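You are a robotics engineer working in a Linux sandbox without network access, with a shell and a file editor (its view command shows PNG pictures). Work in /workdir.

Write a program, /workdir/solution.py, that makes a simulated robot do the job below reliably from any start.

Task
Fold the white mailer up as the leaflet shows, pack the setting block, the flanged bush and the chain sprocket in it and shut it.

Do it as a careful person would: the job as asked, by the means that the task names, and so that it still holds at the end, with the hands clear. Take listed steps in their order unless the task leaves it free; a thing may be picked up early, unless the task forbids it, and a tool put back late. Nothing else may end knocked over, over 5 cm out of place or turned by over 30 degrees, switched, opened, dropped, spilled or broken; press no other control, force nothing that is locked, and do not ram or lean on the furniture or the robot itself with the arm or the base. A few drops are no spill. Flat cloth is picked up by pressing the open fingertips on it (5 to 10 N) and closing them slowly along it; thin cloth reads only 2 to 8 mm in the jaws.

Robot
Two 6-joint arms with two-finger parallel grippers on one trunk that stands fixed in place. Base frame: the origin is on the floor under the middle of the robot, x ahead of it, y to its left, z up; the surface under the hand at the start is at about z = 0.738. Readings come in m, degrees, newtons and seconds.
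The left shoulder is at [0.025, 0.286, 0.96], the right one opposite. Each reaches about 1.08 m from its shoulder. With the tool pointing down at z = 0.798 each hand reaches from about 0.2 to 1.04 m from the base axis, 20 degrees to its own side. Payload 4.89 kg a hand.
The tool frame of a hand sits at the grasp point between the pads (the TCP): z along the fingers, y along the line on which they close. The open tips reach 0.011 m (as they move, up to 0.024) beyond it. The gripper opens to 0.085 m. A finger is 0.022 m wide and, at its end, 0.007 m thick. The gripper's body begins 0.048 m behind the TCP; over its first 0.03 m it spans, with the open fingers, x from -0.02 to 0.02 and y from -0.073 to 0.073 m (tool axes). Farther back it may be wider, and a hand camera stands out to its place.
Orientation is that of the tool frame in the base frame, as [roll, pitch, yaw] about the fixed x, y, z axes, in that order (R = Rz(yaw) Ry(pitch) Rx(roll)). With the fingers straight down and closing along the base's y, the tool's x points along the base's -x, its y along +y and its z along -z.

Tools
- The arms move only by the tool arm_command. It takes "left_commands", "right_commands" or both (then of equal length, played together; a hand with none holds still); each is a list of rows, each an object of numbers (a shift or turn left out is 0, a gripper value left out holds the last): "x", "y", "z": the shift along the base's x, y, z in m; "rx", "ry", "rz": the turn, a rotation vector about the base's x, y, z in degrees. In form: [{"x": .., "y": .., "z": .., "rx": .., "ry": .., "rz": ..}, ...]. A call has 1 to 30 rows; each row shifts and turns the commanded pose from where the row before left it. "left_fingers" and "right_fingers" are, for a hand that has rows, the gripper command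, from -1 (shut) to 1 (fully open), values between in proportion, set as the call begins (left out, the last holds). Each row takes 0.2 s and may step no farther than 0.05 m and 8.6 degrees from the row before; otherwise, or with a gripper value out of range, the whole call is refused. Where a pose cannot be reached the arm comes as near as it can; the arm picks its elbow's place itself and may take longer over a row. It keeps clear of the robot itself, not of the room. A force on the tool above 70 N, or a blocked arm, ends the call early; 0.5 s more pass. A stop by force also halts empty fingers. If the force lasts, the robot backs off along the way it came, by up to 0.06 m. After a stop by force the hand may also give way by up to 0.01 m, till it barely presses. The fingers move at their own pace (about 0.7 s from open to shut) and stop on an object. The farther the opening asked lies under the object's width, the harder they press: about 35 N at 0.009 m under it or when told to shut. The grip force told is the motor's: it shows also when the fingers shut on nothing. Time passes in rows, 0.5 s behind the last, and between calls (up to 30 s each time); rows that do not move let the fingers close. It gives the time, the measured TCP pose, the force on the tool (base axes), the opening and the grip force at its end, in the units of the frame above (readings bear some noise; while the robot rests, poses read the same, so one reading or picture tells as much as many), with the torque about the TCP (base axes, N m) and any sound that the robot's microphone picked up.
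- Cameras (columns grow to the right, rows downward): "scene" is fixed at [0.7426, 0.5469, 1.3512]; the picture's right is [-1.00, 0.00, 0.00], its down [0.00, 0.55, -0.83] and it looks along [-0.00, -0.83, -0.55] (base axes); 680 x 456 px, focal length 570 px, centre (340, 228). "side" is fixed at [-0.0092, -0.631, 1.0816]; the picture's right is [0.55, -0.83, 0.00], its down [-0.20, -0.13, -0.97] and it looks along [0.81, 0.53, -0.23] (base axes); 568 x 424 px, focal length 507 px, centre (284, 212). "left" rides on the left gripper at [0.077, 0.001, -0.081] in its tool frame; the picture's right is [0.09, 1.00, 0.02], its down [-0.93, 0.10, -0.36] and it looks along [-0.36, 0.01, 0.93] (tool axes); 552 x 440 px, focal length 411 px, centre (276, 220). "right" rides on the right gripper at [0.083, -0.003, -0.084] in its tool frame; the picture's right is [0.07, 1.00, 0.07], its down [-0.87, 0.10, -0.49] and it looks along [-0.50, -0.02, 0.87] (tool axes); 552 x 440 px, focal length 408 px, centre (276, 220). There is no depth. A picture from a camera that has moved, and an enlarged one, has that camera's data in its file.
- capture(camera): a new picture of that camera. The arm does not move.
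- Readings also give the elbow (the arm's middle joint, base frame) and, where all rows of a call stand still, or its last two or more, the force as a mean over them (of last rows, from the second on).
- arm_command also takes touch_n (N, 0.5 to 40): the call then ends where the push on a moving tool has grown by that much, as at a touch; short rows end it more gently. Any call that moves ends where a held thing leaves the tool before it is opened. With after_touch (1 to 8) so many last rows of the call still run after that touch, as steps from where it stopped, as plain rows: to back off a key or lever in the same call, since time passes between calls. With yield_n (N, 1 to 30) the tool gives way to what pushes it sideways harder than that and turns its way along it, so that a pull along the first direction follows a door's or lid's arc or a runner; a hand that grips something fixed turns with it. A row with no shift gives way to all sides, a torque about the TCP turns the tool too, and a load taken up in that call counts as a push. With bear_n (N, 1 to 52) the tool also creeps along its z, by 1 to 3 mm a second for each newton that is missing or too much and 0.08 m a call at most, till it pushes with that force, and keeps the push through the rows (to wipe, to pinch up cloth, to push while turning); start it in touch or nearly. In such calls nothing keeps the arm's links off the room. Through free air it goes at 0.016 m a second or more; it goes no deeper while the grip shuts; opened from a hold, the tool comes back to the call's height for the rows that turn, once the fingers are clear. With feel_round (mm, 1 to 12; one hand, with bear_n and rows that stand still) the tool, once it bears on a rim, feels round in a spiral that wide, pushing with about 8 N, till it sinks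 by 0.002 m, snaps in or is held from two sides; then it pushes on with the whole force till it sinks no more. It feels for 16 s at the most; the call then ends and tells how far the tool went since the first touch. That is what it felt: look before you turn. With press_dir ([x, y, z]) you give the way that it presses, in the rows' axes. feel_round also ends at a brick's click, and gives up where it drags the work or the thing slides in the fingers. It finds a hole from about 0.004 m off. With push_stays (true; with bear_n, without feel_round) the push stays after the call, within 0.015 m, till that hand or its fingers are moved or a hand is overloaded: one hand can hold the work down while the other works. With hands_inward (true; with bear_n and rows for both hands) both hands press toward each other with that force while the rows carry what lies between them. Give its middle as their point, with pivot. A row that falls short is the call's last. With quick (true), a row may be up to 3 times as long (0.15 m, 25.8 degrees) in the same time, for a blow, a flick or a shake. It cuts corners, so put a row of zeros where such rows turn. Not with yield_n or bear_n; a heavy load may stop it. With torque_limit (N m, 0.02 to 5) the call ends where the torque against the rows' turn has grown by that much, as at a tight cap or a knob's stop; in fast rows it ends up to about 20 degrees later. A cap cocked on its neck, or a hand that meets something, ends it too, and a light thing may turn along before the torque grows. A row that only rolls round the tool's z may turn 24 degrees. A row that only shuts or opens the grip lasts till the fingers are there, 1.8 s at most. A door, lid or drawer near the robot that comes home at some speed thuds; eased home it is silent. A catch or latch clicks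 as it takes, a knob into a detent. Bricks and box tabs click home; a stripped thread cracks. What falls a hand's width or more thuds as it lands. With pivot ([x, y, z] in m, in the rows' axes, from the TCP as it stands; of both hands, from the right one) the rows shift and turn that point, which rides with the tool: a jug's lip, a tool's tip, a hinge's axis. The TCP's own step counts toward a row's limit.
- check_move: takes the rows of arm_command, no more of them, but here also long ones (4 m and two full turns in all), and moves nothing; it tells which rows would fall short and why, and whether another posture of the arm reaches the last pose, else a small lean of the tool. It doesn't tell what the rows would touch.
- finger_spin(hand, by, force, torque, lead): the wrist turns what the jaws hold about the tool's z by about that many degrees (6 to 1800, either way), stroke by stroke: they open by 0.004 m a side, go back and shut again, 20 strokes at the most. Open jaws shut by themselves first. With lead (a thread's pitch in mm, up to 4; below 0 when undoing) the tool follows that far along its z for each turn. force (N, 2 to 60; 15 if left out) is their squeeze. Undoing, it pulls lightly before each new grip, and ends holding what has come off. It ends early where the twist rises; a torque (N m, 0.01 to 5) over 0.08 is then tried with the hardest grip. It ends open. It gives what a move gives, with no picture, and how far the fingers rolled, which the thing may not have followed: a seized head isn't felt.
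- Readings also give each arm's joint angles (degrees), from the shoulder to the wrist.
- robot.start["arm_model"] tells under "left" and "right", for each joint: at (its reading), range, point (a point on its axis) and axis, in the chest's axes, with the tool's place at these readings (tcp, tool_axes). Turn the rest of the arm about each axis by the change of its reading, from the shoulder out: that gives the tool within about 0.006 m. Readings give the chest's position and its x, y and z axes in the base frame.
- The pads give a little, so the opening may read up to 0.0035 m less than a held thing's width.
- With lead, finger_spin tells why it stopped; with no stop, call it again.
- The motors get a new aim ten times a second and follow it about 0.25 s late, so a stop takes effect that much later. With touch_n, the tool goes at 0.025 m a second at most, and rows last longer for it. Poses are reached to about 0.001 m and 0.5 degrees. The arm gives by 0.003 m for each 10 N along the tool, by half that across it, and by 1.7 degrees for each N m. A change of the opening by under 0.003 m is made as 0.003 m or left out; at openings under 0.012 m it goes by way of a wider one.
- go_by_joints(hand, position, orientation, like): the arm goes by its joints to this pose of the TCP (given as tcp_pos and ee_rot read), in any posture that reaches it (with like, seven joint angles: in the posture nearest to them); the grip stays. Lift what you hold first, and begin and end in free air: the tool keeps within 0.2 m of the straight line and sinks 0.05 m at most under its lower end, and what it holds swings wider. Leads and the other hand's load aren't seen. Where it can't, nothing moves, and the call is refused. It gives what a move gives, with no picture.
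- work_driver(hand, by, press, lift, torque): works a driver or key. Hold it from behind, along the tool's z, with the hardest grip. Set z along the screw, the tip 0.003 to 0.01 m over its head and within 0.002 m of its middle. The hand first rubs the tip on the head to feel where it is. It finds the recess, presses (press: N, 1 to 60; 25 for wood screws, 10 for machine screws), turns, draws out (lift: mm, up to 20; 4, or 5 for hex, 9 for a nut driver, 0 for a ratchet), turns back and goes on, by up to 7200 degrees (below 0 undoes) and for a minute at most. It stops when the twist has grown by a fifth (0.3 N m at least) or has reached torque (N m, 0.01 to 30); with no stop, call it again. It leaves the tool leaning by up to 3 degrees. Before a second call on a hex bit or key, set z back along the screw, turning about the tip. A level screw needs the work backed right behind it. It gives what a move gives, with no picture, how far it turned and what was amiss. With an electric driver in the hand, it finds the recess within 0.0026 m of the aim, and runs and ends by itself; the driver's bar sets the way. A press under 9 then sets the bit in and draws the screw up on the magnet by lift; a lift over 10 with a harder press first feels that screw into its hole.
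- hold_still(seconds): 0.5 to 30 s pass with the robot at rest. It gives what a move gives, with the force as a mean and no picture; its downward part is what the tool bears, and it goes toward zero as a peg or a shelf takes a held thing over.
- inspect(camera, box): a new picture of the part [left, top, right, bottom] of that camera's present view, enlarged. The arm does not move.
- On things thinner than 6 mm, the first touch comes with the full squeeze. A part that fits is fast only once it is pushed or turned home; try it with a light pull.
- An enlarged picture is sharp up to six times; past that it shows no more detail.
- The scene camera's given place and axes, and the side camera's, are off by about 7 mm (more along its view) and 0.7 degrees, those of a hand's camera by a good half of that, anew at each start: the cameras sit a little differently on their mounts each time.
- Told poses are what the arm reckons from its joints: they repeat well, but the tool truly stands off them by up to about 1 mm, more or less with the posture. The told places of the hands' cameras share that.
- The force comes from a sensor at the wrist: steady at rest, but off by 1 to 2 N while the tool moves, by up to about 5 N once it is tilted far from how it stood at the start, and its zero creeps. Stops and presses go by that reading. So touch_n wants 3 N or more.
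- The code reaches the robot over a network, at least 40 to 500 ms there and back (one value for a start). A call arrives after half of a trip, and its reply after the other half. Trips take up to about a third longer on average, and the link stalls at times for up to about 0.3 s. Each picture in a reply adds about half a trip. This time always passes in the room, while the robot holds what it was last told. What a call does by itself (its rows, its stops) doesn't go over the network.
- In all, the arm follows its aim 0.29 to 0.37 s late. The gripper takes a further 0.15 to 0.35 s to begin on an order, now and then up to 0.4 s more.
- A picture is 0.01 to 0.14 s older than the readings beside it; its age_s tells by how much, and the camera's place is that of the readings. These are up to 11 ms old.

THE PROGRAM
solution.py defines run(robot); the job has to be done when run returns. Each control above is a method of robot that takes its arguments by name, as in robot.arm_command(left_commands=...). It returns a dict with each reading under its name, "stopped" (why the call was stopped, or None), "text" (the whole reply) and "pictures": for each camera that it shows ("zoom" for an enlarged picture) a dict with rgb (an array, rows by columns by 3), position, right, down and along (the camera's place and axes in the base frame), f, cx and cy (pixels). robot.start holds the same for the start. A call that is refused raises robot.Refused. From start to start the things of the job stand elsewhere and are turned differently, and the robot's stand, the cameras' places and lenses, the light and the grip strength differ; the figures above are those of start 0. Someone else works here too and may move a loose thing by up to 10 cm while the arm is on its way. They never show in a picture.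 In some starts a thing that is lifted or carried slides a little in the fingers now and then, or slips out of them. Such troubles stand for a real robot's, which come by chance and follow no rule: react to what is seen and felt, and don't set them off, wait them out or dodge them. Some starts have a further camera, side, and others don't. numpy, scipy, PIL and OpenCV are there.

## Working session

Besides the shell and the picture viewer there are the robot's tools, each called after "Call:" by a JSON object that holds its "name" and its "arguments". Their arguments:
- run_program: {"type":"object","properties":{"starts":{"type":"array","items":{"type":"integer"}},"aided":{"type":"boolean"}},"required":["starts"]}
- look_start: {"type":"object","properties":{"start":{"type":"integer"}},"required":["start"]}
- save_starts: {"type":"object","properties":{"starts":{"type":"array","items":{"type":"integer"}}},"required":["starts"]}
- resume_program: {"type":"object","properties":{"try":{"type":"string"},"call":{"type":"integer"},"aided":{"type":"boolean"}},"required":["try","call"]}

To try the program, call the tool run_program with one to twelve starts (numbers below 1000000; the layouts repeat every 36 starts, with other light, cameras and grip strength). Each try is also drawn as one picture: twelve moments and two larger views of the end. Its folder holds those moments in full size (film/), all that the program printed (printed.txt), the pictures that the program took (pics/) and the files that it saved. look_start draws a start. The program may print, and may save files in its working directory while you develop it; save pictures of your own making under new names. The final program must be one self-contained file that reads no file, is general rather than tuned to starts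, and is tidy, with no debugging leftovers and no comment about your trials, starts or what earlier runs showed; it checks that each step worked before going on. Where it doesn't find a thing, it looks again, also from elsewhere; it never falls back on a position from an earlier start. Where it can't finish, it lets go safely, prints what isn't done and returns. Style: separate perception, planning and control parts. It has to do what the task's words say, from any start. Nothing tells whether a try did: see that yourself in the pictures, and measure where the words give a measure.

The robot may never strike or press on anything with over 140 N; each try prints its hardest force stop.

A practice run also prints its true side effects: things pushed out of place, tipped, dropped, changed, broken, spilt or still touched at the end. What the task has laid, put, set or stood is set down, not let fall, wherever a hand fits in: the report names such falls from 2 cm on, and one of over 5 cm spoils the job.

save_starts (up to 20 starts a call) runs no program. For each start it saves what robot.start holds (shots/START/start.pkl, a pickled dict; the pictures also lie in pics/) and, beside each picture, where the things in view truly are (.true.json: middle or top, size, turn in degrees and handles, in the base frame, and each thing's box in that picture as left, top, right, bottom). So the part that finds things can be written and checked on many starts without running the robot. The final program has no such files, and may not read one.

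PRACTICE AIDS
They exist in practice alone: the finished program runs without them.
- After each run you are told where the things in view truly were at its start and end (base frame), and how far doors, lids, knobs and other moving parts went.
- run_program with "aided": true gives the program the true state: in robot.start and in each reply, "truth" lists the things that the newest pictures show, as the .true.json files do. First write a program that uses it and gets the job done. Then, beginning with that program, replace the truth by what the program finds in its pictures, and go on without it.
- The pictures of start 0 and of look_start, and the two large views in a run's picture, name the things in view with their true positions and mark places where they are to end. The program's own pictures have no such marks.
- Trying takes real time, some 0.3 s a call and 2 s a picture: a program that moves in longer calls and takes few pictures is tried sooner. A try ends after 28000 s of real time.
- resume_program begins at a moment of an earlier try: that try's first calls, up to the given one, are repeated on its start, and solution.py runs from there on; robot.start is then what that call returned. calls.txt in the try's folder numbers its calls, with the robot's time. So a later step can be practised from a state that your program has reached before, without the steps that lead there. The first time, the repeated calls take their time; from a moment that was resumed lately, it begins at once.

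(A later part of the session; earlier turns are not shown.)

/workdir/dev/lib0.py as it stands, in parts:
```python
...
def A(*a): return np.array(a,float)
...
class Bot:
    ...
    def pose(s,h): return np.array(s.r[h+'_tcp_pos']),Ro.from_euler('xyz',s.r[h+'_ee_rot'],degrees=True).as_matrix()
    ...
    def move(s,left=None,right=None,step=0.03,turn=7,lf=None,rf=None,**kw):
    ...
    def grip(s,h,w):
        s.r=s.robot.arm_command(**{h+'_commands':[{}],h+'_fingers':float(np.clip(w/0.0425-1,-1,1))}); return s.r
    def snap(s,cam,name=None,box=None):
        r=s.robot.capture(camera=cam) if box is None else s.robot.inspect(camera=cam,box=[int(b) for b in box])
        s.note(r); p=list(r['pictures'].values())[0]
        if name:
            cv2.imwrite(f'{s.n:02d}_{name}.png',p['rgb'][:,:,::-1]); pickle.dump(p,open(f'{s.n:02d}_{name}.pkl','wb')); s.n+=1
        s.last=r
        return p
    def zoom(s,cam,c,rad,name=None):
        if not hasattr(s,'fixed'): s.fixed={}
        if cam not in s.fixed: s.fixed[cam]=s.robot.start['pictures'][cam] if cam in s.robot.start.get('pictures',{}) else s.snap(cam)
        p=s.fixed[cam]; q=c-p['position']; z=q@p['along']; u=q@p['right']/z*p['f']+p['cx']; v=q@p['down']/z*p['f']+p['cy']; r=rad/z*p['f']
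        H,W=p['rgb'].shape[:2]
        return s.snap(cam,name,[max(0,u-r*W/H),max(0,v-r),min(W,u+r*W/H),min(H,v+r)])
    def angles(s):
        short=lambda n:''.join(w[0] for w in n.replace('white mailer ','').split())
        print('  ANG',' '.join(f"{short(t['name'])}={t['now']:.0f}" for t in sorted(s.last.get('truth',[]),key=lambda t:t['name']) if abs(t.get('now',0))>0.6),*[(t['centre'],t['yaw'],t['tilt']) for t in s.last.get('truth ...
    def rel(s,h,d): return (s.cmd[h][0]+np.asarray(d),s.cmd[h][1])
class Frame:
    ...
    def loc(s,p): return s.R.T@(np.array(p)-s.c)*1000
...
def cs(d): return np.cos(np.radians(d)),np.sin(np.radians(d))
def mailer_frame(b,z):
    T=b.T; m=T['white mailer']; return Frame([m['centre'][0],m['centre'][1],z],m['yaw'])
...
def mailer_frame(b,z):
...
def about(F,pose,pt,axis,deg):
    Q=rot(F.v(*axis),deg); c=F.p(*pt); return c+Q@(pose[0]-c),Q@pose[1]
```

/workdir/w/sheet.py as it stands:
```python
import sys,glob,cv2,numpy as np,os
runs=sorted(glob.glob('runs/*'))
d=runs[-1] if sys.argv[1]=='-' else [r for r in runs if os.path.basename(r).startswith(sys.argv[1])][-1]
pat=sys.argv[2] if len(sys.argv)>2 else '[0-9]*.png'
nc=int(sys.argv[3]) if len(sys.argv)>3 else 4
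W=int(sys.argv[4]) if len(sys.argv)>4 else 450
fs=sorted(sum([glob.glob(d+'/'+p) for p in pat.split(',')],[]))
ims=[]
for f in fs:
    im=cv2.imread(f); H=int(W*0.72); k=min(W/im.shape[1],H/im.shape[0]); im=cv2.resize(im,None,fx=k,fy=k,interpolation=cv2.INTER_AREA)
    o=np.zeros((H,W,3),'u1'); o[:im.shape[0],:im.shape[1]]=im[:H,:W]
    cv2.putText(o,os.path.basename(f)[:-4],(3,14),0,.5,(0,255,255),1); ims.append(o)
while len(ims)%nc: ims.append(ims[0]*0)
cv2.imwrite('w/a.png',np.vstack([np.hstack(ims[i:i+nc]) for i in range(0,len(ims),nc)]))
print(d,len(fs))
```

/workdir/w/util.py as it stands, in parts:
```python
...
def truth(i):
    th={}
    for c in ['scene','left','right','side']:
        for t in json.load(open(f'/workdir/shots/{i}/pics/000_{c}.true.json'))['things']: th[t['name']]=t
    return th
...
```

```bash
cd /workdir; python3 w/sheet.py - '[0-9]*.png' 5 320; cut -c1-130 $(ls -d runs/* | tail -1)/printed.txt | head -48
```

```text
runs/013_start28 13
  ANG fw=86 ([0.673, -0.062, 0.746], -99.0, 0)
t 36.6  | l: e [ 0.6  0.7 -0.5] F [-0.2 -2.3 -0.9] | r: e [ 0.  -0.2  0.1] F [-1.5  2.7 12.2]
t 37.9  | l: e [ 0.6  0.7 -0.3] F [ 0.1 -2.9 -0.9] | r: e [ 0.1 -0.2  0.1] F [-0.3  3.  12.6]
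t 38.8  | l: e [-0.6 -0.   0. ] F [-0.6 -2.6 -0.7] | r: e [ 0.1 -0.2  0.1] F [ 0.2  3.5 11.9]
t 41.0  | l: e [-0.7  0.3 -8.1] F [  0.5 -10.9  24.1] | r: e [ 0.1 -0.4  0. ] F [-1.3  4.3 11.1]
  ANG fw=50 ([0.672, -0.062, 0.746], -99.0, 0)
t 45.8  | l: e [-0.7  0.4 -8.1] F [ -0.2 -10.3  23.9] | r: e [-1.1 -0.4 -7. ] F [-0.4 -0.4 -0.4]
  ANG fw=50 ([0.672, -0.062, 0.746], -99.0, 0)
  ANG fw=50 ([0.672, -0.062, 0.746], -99.0, 0)
t 68.4  | l: e [-0.8  0.8 -8.2] F [-0.1 -8.9 26.6] | r: e [-0.5 -0.7 -7.2] F [-0.7 -0.3  0.6]
t 69.3  | l: e [-0.8  0.8 -8.2] F [-0.2 -8.  25.5] | r: e [ 0.2 -0.6  0.7] F [-0.3 -0.2 -0.1]
t 71.8  | l: e [-0.7  1.5 -8.4] F [ 0.4 -5.9 24.9] | r: e [ 0.2 -0.6 -0.4] F [ 0.2 -2.9 -1.7]
t 73.4  | l: e [-0.7  1.5 -8.4] F [ 0.2 -5.7 25.2] | r: e [ 0.1 -0.4  0. ] F [ 0.4 -2.5 -1.3]
  ANG fw=91 ([0.675, -0.063, 0.746], -97.0, 0)
t 75.8  | l: e [-0.7  1.6 -8.4] F [ 0.3 -5.3 25.2] | r: e [-0.4 -0.3  0.5] F [0.2 0.6 0.2]
  after 90 0
  ANG fw=52 ([0.675, -0.063, 0.746], -97.0, 0)
t 78.1  | l: e [-0.7  1.6 -8.4] F [ 0.6 -5.7 25.4] | r: e [ 0.1 -1.   0. ] F [ 0.  -2.2 -1.7]
t 79.8  | l: e [-0.7  1.7 -8.4] F [ 0.7 -5.3 25.1] | r: e [ 0.1 -1.1  0.1] F [ 0.2 -2.  -1.5]
  ANG fw=89 ([0.675, -0.063, 0.746], -97.0, 0)
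t 102.7  | l: e [-0.8  1.9 -8.4] F [ 0.3 -4.4 24.7] | r: e [ 0.3 -0.4  0.6] F [-0.5  0.4  0.1]
  after 90 20
  ANG fw=52 ([0.676, -0.063, 0.746], -97.0, 0)
t 105.0  | l: e [-0.9  2.  -8.4] F [ 0.5 -4.2 24.9] | r: e [ 0.7 -1.1  0. ] F [-0.2 -2.3 -1.3]
t 107.1  | l: e [-0.9  2.  -8.4] F [ 0.6 -4.  25.1] | r: e [-0.2 -1.2  1.5] F [-0.5 -2.5  1.5]
  ANG fw=104 ([0.676, -0.063, 0.746], -97.0, 0)
t 109.8  | l: e [-0.9  2.  -8.4] F [-0.2 -4.  25. ] | r: e [ 0.1 -0.5  0.5] F [-0.3  0.8  0.5]
  after 110 0
  ANG fw=57 ([0.676, -0.063, 0.746], -97.0, 0)
t 112.2  | l: e [-0.9  2.  -8.4] F [ 0.3 -4.4 25. ] | r: e [ 0.6 -1.4  0. ] F [ 0.1 -1.9 -1.2]
t 114.7  | l: e [-0.9  2.  -8.4] F [ 0.4 -4.  24.9] | r: e [-0.  -0.8  1.6] F [-1.4 -1.9  3.1]
  ANG fw=121 ([0.676, -0.063, 0.746], -97.0, 0)
t 117.8  | l: e [-0.9  2.2 -8.4] F [ 0.5 -3.7 25.3] | r: e [ 0.7 -0.8  1. ] F [-0.3  0.8  0.1]
  after 130 0
  ANG fw=64 ([0.676, -0.063, 0.746], -97.0, 0)
t 120.2  | l: e [-0.9  2.2 -8.4] F [ 0.7 -3.8 24.8] | r: e [ 0.1 -1.2  0.3] F [ 0.2 -1.2 -1. ]
t 122.7  | l: e [-0.9  2.2 -8.4] F [ 0.5 -3.7 24.9] | r: e [ 0.4 -1.   1.3] F [-0.7 -2.1  2.6]
  ANG fw=121 ([0.676, -0.063, 0.746], -97.0, 0)
t 125.8  | l: e [-0.9  2.2 -8.4] F [ 0.2 -4.3 24.9] | r: e [ 0.6 -0.9  0.2] F [ 0.2  0.2 -0.2]
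  after 130 0
  ANG fw=68 ([0.676, -0.063, 0.746], -97.0, 0)
t 128.1  | l: e [-0.9  2.2 -8.4] F [ 0.2 -4.1 24.9] | r: e [ 0.9 -1.1  0.3] F [-0.4 -1.1 -1.3]
t 130.6  | l: e [-0.9  2.2 -8.4] F [ 0.4 -3.7 24.7] | r: e [ 0.4 -1.1  1.2] F [-0.4 -2.2  3. ]
  ANG fw=120 ([0.676, -0.063, 0.746], -97.0, 0)
t 154.3  | l: e [-0.9  2.2 -8.4] F [ 0.4 -3.6 24.9] | r: e [ 0.8 -1.3  0.2] F [-0.4  0.8  0.5]
  after 130 20
  ANG fw=71 ([0.676, -0.063, 0.746], -97.0, 0)
t 156.7  | l: e [-0.9  2.2 -8.4] F [ 0.5 -3.9 24.4] | r: e [ 1.  -1.   0.3] F [-0.3 -1.1  0.4]
```

View /workdir/w/a.png

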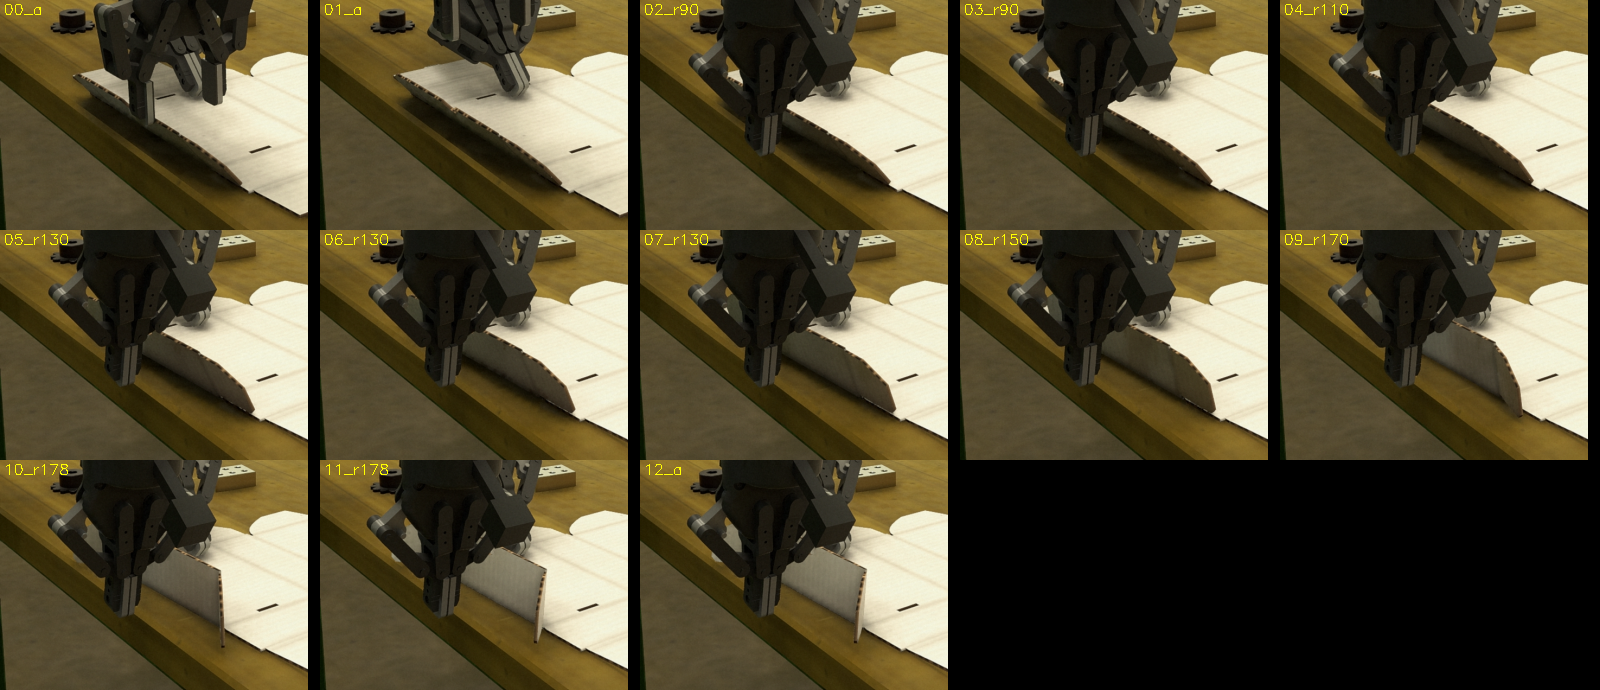

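```bash
cd /workdir; ls; cat dev/lib0.py; cat dev/e1.py; cat w/sheet.py; cat w/util.py
```

```text
dev
pics
runs
shots
solution.py
start0
w
import numpy as np, cv2, pickle, time
from scipy.spatial.transform import Rotation as Ro
np.set_printoptions(precision=4,suppress=True,linewidth=150)
def A(*a): return np.array(a,float)
def unit(v): v=np.asarray(v,float); return v/np.linalg.norm(v)
def rot(axis,deg): return Ro.from_rotvec(unit(axis)*np.radians(deg)).as_matrix()
def tool(z,x=None,y=None):
    z=unit(z)
    if y is not None:
        y=np.asarray(y,float); y=unit(y-z*(y@z)); x=np.cross(y,z)
    else:
        x=np.asarray(x,float); x=unit(x-z*(x@z)); y=np.cross(z,x)
    return np.stack([x,y,z],1)
class Bot:
    def __init__(s,robot):
        s.robot=robot; s.r=robot.start; s.cmd={}; s.T={}; s.n=0; s.dirty=set()
        for h in ('left','right'): s.cmd[h]=s.pose(h)
        s.note(robot.start)
    def note(s,r):
        for t in r.get('truth',[]) or []: s.T[t['name'].replace('white mailer ','')]=dict(t,time=r.get('time_s',s.r.get('time_s')))
    def pose(s,h): return np.array(s.r[h+'_tcp_pos']),Ro.from_euler('xyz',s.r[h+'_ee_rot'],degrees=True).as_matrix()
    def force(s,h): return np.array(s.r[h+'_force'])
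    def move(s,left=None,right=None,step=0.03,turn=7,lf=None,rf=None,**kw):
        for h in ('left','right'):
            if h in s.dirty and {'left':left,'right':right}[h] is not None: s.cmd[h]=s.pose(h); s.dirty.discard(h)
        paths={h:[s.cmd[h]]+list(p) for h,p in (('left',left),('right',right)) if p is not None}
        N=max(len(p) for p in paths.values())
        for p in paths.values(): p+= [p[-1]]*(N-len(p))
        rows={h:[] for h in paths}
        for i in range(1,N):
            D={h:(p[i][0]-p[i-1][0],np.degrees(Ro.from_matrix(p[i][1]@p[i-1][1].T).as_rotvec())) for h,p in paths.items()}
            n=int(max(max(np.linalg.norm(d)/step,np.linalg.norm(w)/turn) for d,w in D.values())-1e-6)+1
            for h,(d,w) in D.items(): rows[h]+=[dict(zip(['x','y','z','rx','ry','rz'],map(float,list(d/n)+list(w/n))))]*n
        M=len(next(iter(rows.values())))
        for k in range(0,M,30):
            a={h+'_commands':r[k:k+30] for h,r in rows.items()}
            if lf is not None: a['left_fingers']=lf
            if rf is not None: a['right_fingers']=rf
            s.r=s.robot.arm_command(**a,**kw); s.note(s.r)
            if s.r['stopped']: break
        for h,p in paths.items(): s.cmd[h]=s.pose(h) if s.r['stopped'] else p[-1]
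        extra=[l for l in s.r['text'].split('\n') if not l.startswith(('left_','right_','chest','time_s','left joints','right joints','stopped'))]
        F=getattr(s,'F',None); Q=F.R.T if F else np.eye(3)
        print('t',s.r['time_s'],(s.r['stopped'] or '')[:70],*extra,*[f"| {h[0]}: e {np.round(Q@(s.pose(h)[0]-s.cmd[h][0])*1000,1)} F {np.round(Q@s.force(h),1)}" for h in ('left','right')])
        return s.r
    def settle(s,**kw):
        g={h:[s.cmd[h]] for h in kw}
        for h in kw: s.cmd[h]=s.pose(h)
        s.move(**g)
    def grip(s,h,w):
        s.r=s.robot.arm_command(**{h+'_commands':[{}],h+'_fingers':float(np.clip(w/0.0425-1,-1,1))}); return s.r
    def snap(s,cam,name=None,box=None):
        r=s.robot.capture(camera=cam) if box is None else s.robot.inspect(camera=cam,box=[int(b) for b in box])
        s.note(r); p=list(r['pictures'].values())[0]
        if name:
            cv2.imwrite(f'{s.n:02d}_{name}.png',p['rgb'][:,:,::-1]); pickle.dump(p,open(f'{s.n:02d}_{name}.pkl','wb')); s.n+=1
        s.last=r
        return p
    def zoom(s,cam,c,rad,name=None):
        if not hasattr(s,'fixed'): s.fixed={}
        if cam not in s.fixed: s.fixed[cam]=s.robot.start['pictures'][cam] if cam in s.robot.start.get('pictures',{}) else s.snap(cam)
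        p=s.fixed[cam]; q=c-p['position']; z=q@p['along']; u=q@p['right']/z*p['f']+p['cx']; v=q@p['down']/z*p['f']+p['cy']; r=rad/z*p['f']
        H,W=p['rgb'].shape[:2]
        return s.snap(cam,name,[max(0,u-r*W/H),max(0,v-r),min(W,u+r*W/H),min(H,v+r)])
    def angles(s):
        short=lambda n:''.join(w[0] for w in n.replace('white mailer ','').split())
        print('  ANG',' '.join(f"{short(t['name'])}={t['now']:.0f}" for t in sorted(s.last.get('truth',[]),key=lambda t:t['name']) if abs(t.get('now',0))>0.6),*[(t['centre'],t['yaw'],t['tilt']) for t in s.last.get('truth',[]) if t['name']=='white mailer'])
    def rel(s,h,d): return (s.cmd[h][0]+np.asarray(d),s.cmd[h][1])
class Frame:
    def __init__(s,c,yaw): s.c=np.array(c,float); s.R=rot([0,0,1],yaw)
    def p(s,x,y,z): return s.c+s.R@A(x,y,z)/1000
    def v(s,x,y,z): return s.R@A(x,y,z)
    def loc(s,p): return s.R.T@(np.array(p)-s.c)*1000
    def tip(s,p,z,x=None,y=None,ext=24):
        R=s.R@tool(z,x,y); return s.p(*p)-R[:,2]*ext/1000,R
def cs(d): return np.cos(np.radians(d)),np.sin(np.radians(d))
def mailer_frame(b,z):
    T=b.T; m=T['white mailer']; return Frame([m['centre'][0],m['centre'][1],z],m['yaw'])
def sync(b,h): b.cmd[h]=b.pose(h)
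def mailer_frame(b,z):
    T=b.T; m=T['white mailer']; t=m['time']
    ref={'front wall':(0,-51.5),'back wall':(0,51.5),'left outer wall':(-83,0),'right outer wall':(83,0)}
    P=[(np.array(v)/1000,np.array(T[k]['pivot'][:2])) for k,v in ref.items() if k in T and T[k]['time']==t]+[(np.zeros(2),np.array(m['centre'][:2]))]
    a=np.array([p[0] for p in P]); c=np.array([p[1] for p in P]); a0=a-a.mean(0); c0=c-c.mean(0)
    yaw=m['yaw']
    if len(P)>3:
        y2=np.degrees(np.arctan2((a0[:,0]*c0[:,1]-a0[:,1]*c0[:,0]).sum(),(a0*c0).sum())); yaw=yaw+np.clip((y2-yaw+180)%360-180,-.5,.5)
    o=c.mean(0)-rot([0,0,1],yaw)[:2,:2]@a.mean(0)
    return Frame([o[0],o[1],z],yaw)
def about(F,pose,pt,axis,deg):
    Q=rot(F.v(*axis),deg); c=F.p(*pt); return c+Q@(pose[0]-c),Q@pose[1]
def run(robot):
    b=Bot(robot)
    b.snap('scene'); b.angles()
    F=b.F=mailer_frame(b,0.7445)
    c,s=cs(45)
    hold=lambda z:F.tip((-50,22,z),(s,0,-c),x=(-1,0,0))
    b.move(left=[hold(100)],lf=-1); b.move(left=[hold(18)]); b.settle(left=1)
    b.move(left=[b.cmd['left']]*8,bear_n=25,press_dir=[0,0,-1],push_stays=True)
    look=lambda n=None:(b.zoom('side',F.p(0,-50,20),0.1,n),b.angles())
    b.grip('right',0.06); look('a')
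    b.move(right=[b.rel('right',F.v(0,-0.01,0.08))]); look()
    robot.hold_still(seconds=20); look('a')
    c2,s2=cs(12)
    v=lambda y,z:F.tip((45,y,z),(-s2,0,-c2),x=(1,0,0))
    b.move(right=[v(-125,110),v(-115,22)],rf=-1); b.settle(right=1)
    def at(a):
        c,s=cs(a); r=38
        y=-51.5-r*c-1.5*s; z=1.5+r*s-1.5*c
        return v(y-7,z+2.3)
    b.move(right=[v(-105,22),v(-75,28),at(90)],step=0.008)
    for a,dw in ((90,0),(90,20),(110,0),(130,0),(130,0),(130,20),(150,0),(170,0),(178,0),(178,20)):
        b.move(right=[at(x) for x in range(90,a,10)]+[at(a)]*5)
        if dw: robot.hold_still(seconds=dw)
        look()
        b.move(right=[at(x) for x in range(a,89,-10)]+[v(-75,28),v(-115,22)]+[v(-115,22)]*4)
        print('  after',a,dw); look('r%d'%a)
        b.move(right=[v(-75,28),at(90)],step=0.01)
    b.move(right=[v(-75,28),v(-115,22)])
    robot.hold_still(seconds=30); look('a')
import sys,glob,cv2,numpy as np,os
runs=sorted(glob.glob('runs/*'))
d=runs[-1] if sys.argv[1]=='-' else [r for r in runs if os.path.basename(r).startswith(sys.argv[1])][-1]
pat=sys.argv[2] if len(sys.argv)>2 else '[0-9]*.png'
nc=int(sys.argv[3]) if len(sys.argv)>3 else 4
W=int(sys.argv[4]) if len(sys.argv)>4 else 450
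fs=sorted(sum([glob.glob(d+'/'+p) for p in pat.split(',')],[]))
ims=[]
for f in fs:
    im=cv2.imread(f); H=int(W*0.72); k=min(W/im.shape[1],H/im.shape[0]); im=cv2.resize(im,None,fx=k,fy=k,interpolation=cv2.INTER_AREA)
    o=np.zeros((H,W,3),'u1'); o[:im.shape[0],:im.shape[1]]=im[:H,:W]
    cv2.putText(o,os.path.basename(f)[:-4],(3,14),0,.5,(0,255,255),1); ims.append(o)
while len(ims)%nc: ims.append(ims[0]*0)
cv2.imwrite('w/a.png',np.vstack([np.hstack(ims[i:i+nc]) for i in range(0,len(ims),nc)]))
print(d,len(fs))
import pickle,numpy as np,cv2,json
def start(i): return pickle.load(open(f'/workdir/shots/{i}/start.pkl','rb'))
def truth(i):
    th={}
    for c in ['scene','left','right','side']:
        for t in json.load(open(f'/workdir/shots/{i}/pics/000_{c}.true.json'))['things']: th[t['name']]=t
    return th
def topview(p,z,x0=0.45,x1=1.35,y0=-0.7,y1=0.7,S=500):
    xs=np.arange(x1,x0,-1/S); ys=np.arange(y1,y0,-1/S)
    Y,X=np.meshgrid(ys,xs); P=np.stack([X,Y,0*X+z],-1)
    q=P-p['position']; d=q@p['along']
    u=(q@p['right'])/d*p['f']+p['cx']-.5; v=(q@p['down'])/d*p['f']+p['cy']-.5
    u[d<=0]=-10
    im=cv2.remap(np.ascontiguousarray(p['rgb'][:,:,::-1]),u.astype('f4'),v.astype('f4'),cv2.INTER_LINEAR)
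    for x in np.arange(np.ceil(x0*10),x1*10)/10:
        cv2.putText(im,f'{x:.1f}',(0,int((x1-x)*S)+4),0,.4,(0,255,255))
        for y in np.arange(np.ceil(y0*10),y1*10)/10: cv2.circle(im,(int((y1-y)*S),int((x1-x)*S)),1,(0,0,255),-1)
    for y in np.arange(np.ceil(y0*10),y1*10)/10: cv2.putText(im,f'{y:.1f}',(int((y1-y)*S)-12,im.shape[0]-3),0,.4,(0,255,255))
    return im
```

View /workdir/w/leaf.png

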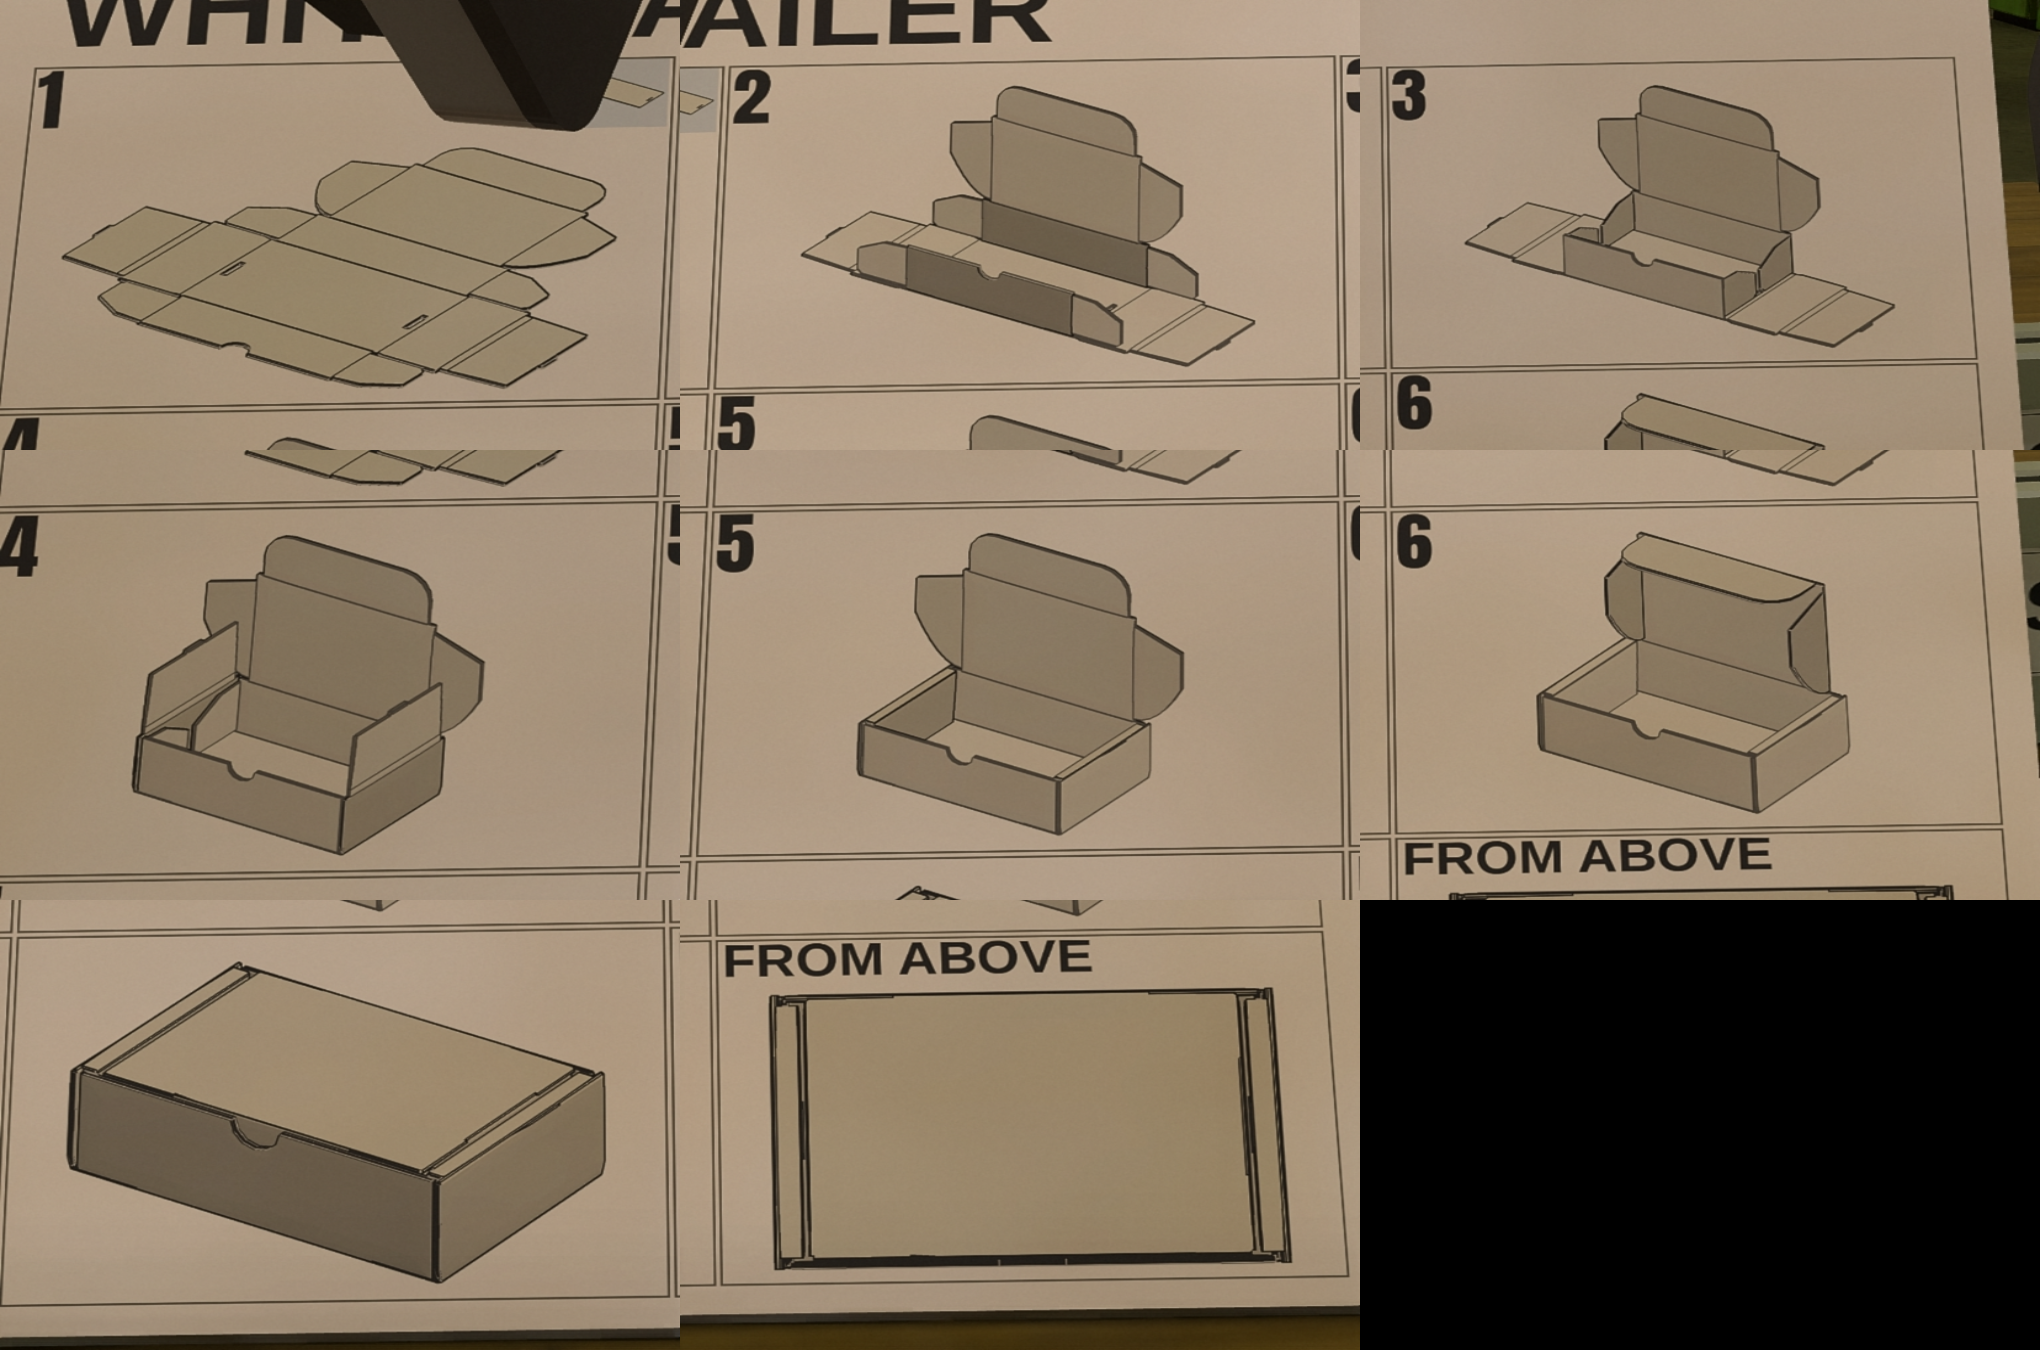

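View /workdir/w/ortho.png

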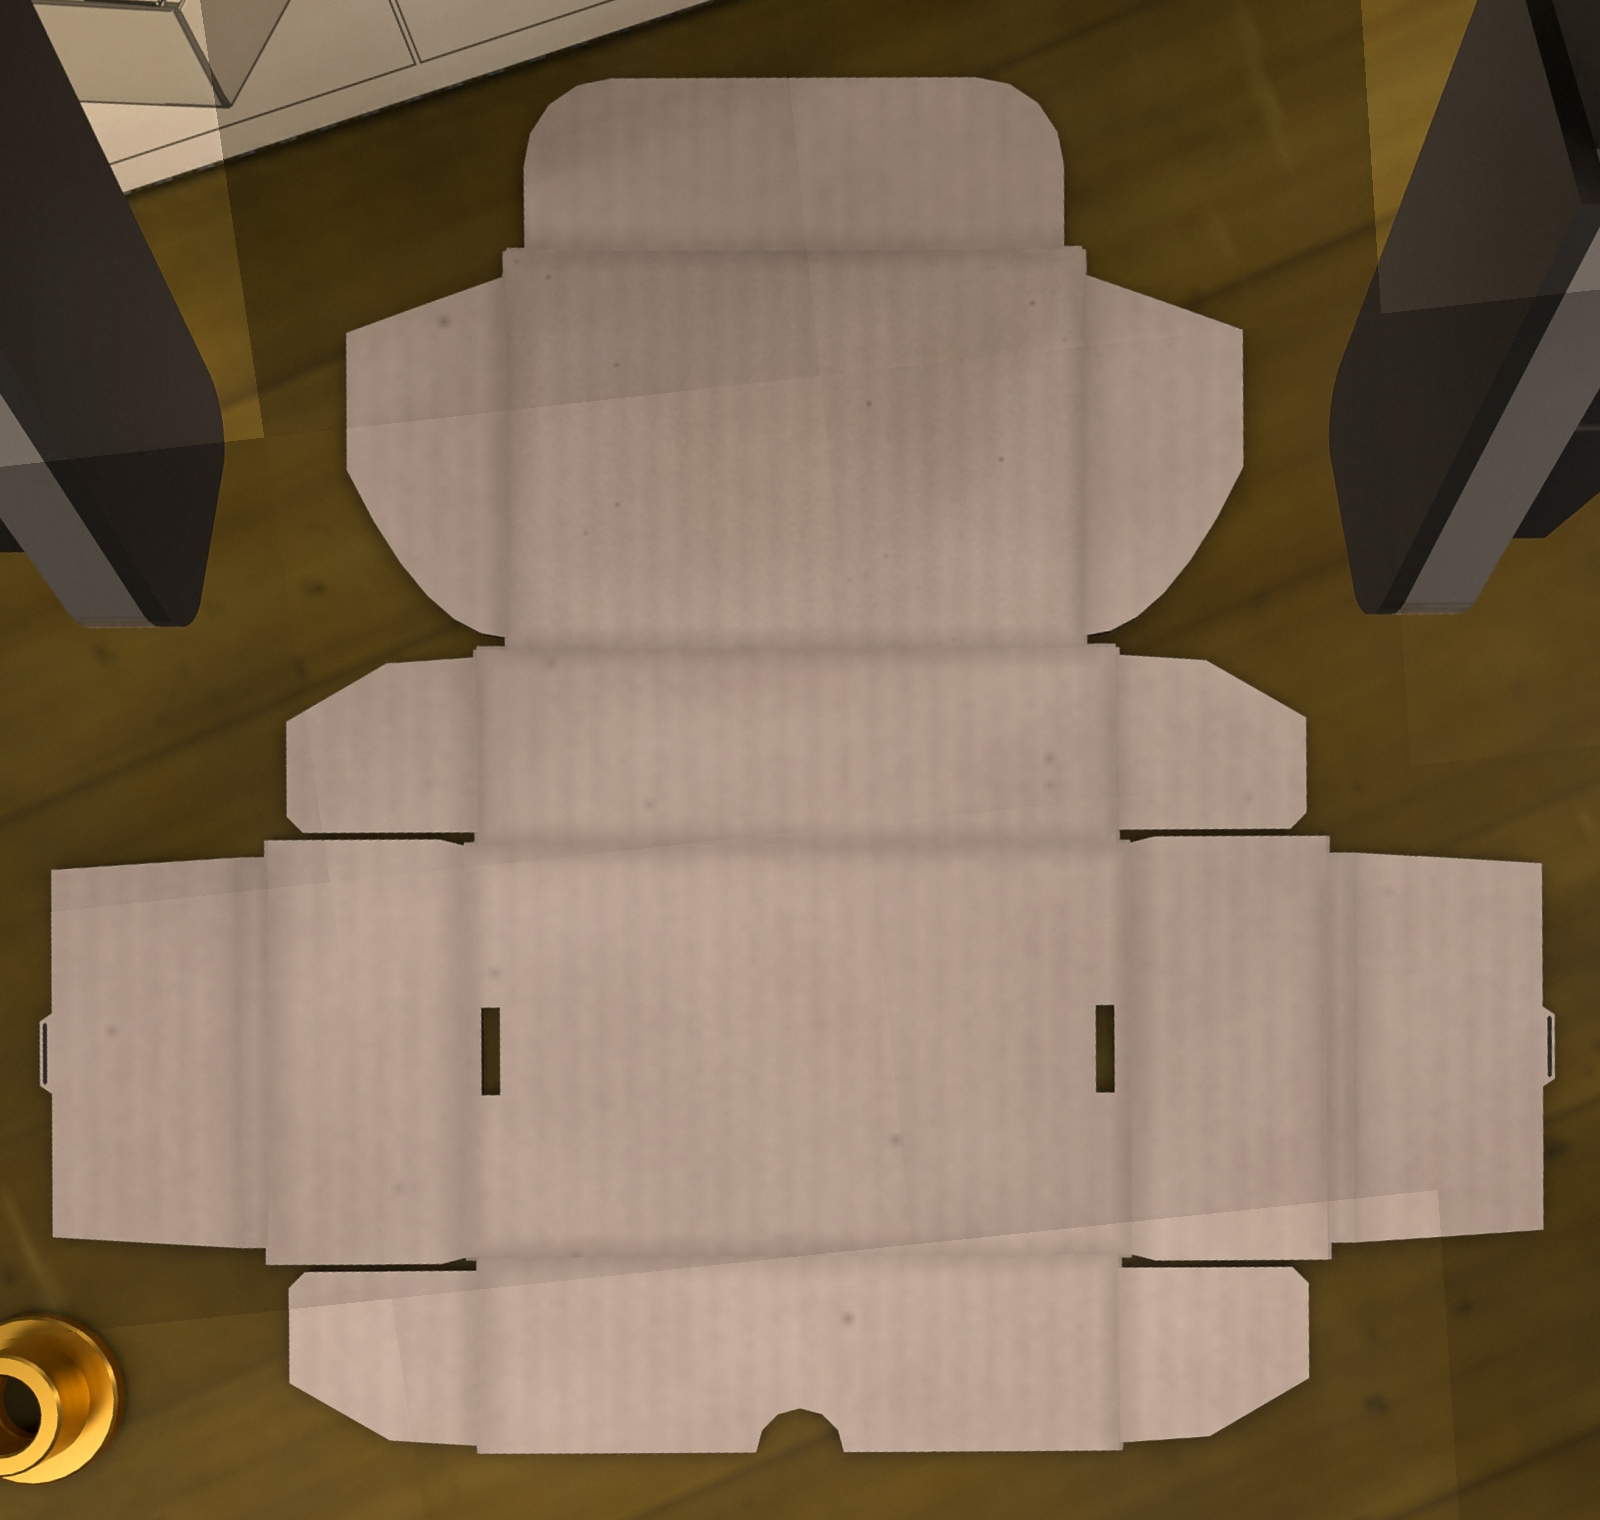

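```bash
cd /workdir; ls runs | tail -5; cat runs/012_start28/calls.txt | cut -c1-150 | head -24; python3 - <<'E'
import sys; sys.path.insert(0,'w')
from util import *
from collections import Counter
c=Counter()
for i in range(36):
    c.update(truth(i).keys())
print(c)
for k,t in truth(28).items():
    if 'ear' in k or 'lid' in k or 'block' in k: print(t)
E
```

```text
009_start28
010_start28
011_start28
012_start28
013_start28
1 4.5 s arm_command
2 6.3 s arm_command
3 8.8 s arm_command
4 9.8 s arm_command
5 9.9 s capture
6 11.8 s arm_command
7 13.6 s arm_command
8 14.5 s arm_command
9 16.2 s arm_command
10 16.2 s capture
11 22.1 s arm_command
12 23.2 s arm_command
13 23.2 s inspect
14 24.7 s arm_command
15 27.4 s arm_command
16 27.5 s inspect
17 30.2 s arm_command
18 30.2 s inspect
19 33.0 s arm_command
20 33.0 s inspect
21 35.0 s arm_command
22 36.9 s arm_command
23 36.9 s inspect
24 38.6 s arm_command
Counter({'white mailer': 36, 'setting block': 36, 'white mailer inside': 36, 'flanged bush': 36, 'chain sprocket': 36, 'white mailer left front ear': 30, 'white mailer left inner wall': 29, 'white mailer left wall top': 29, 'white mailer front wall': 27, 'white mailer left outer wall': 27, 'white mailer right inner wall': 25, 'white mailer right front ear': 25, 'white mailer right wall top': 25, 'white mailer right outer wall': 25, 'white mailer left back ear': 25, 'white mailer back wall': 22, 'white mailer right back ear': 21, 'white mailer left lid wing': 21, 'white mailer right lid wing': 20, 'white mailer lid': 18, 'white mailer tuck flap': 16})
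{'name': 'setting block', 'centre': [0.897, 0.148, 0.754], 'size': [0.055, 0.037, 0.019], 'yaw': -17.0, 'tilt': 0, 'foot_top_z': [0.744, 0.763], 'box': [260, 241, 289, 256]}
{'name': 'white mailer right front ear', 'centre': [0.67, -0.182, 0.746], 'handles': [[0.674, -0.199, 0.746]], 'moves': 'turns', 'axis': [-1.0, -0.05, 0.0], 'pivot': [0.666, -0.16, 0.746], 'now': -0.0, 'shut_open': [90.0, 0.0], 'box': [295, 318, 336, 334]}
{'name': 'white mailer left front ear', 'centre': [0.659, 0.022, 0.746], 'handles': [[0.661, 0.04, 0.746]], 'moves': 'turns', 'axis': [1.0, 0.05, 0.0], 'pivot': [0.658, 0.0, 0.746], 'now': -0.0, 'shut_open': [90.0, 0.0], 'box': [215, 287, 243, 301]}
{'name': 'white mailer right back ear', 'centre': [0.819, -0.174, 0.746], 'handles': [[0.816, -0.191, 0.746]], 'moves': 'turns', 'axis': [-1.0, -0.05, 0.0], 'pivot': [0.819, -0.151, 0.746], 'now': 0.0, 'shut_open': [90.0, 0.0], 'box': [353, 291, 385, 306]}
{'name': 'white mailer left back ear', 'centre': [0.808, 0.03, 0.746], 'handles': [[0.803, 0.047, 0.746]], 'moves': 'turns', 'axis': [1.0, 0.05, 0.0], 'pivot': [0.811, 0.008, 0.746], 'now': 0.0, 'shut_open': [90.0, 0.0], 'box': [269, 269, 298, 278]}
```

```bash
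cd /workdir; cat > dev/lib1.py <<'E'
def ext(w): return 24+np.sqrt(57**2-(w/2-6)**2)-56.7
def R2(p,q,a):
    c,s=cs(a); return p*c-q*s,p*s+q*c
def look(b,c=(0,0,30),rad=0.15,name=None,cam='side'):
    b.zoom(cam,b.F.p(*c),rad,name); b.angles()
def torque(b,h): return np.round(b.F.R.T@np.array(b.r[h+'_wrist_torque']),3)
def go(b,h,poses,**kw): return b.move(**{h:poses},**kw)
def press(b,h,n,rows=6): return b.move(**{h:[b.cmd[h]]*rows},bear_n=n,press_dir=[0,0,-1],push_stays=True)
def where(b,h,e=24):
    p,R=b.pose(h); return np.round(b.F.loc(p+R[:,2]*e/1000),1)
def refit(b,z=0.7445,cam='scene'):
    b.snap(cam); b.F=mailer_frame(b,z); print('  frame',b.F.c,round(np.degrees(np.arctan2(b.F.R[1,0],b.F.R[0,0])),2)); return b.F
E
cat > dev/e2.py <<'E'
def run(robot):
    b=Bot(robot)
    F=refit(b)
    print(where(b,'right'),np.round(F.R.T@b.pose('right')[1],2))
    p0=b.cmd['right']
    z=F.R.T@p0[1][:,2]; a0=np.degrees(np.arctan2(-z[2],z[1])); print('a0',a0)
    at=lambda a:about(F,p0,(0,-51.5,1.5),(-1,0,0),a-a0)
    path=lambda a,c:[at(x) for x in np.linspace(a,c,int(abs(c-a)/7)+2)[1:]]
    cur=a0
    for a,dw in ((110,0),(125,0),(135,0),(140,0),(140,30),(140,30),(120,0),(100,0),(90,0),(85,0),(80,0),(140,0),(90,0),(85,0)):
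        go(b,'right',path(cur,a)+[at(a)]*2); cur=a
        if dw: b.r=robot.hold_still(seconds=dw)
        print(a,'T',torque(b,'right')); look(b,(0,-20,30),0.15,'a%d'%a if a in(140,80) else None)
    b.grip('right',0.04)
    go(b,'right',[b.rel('right',A(0,0,0.06))]); look(b,name='end')
E
cat dev/lib0.py dev/lib1.py dev/e2.py > solution.py
```

```text
(no output)
```

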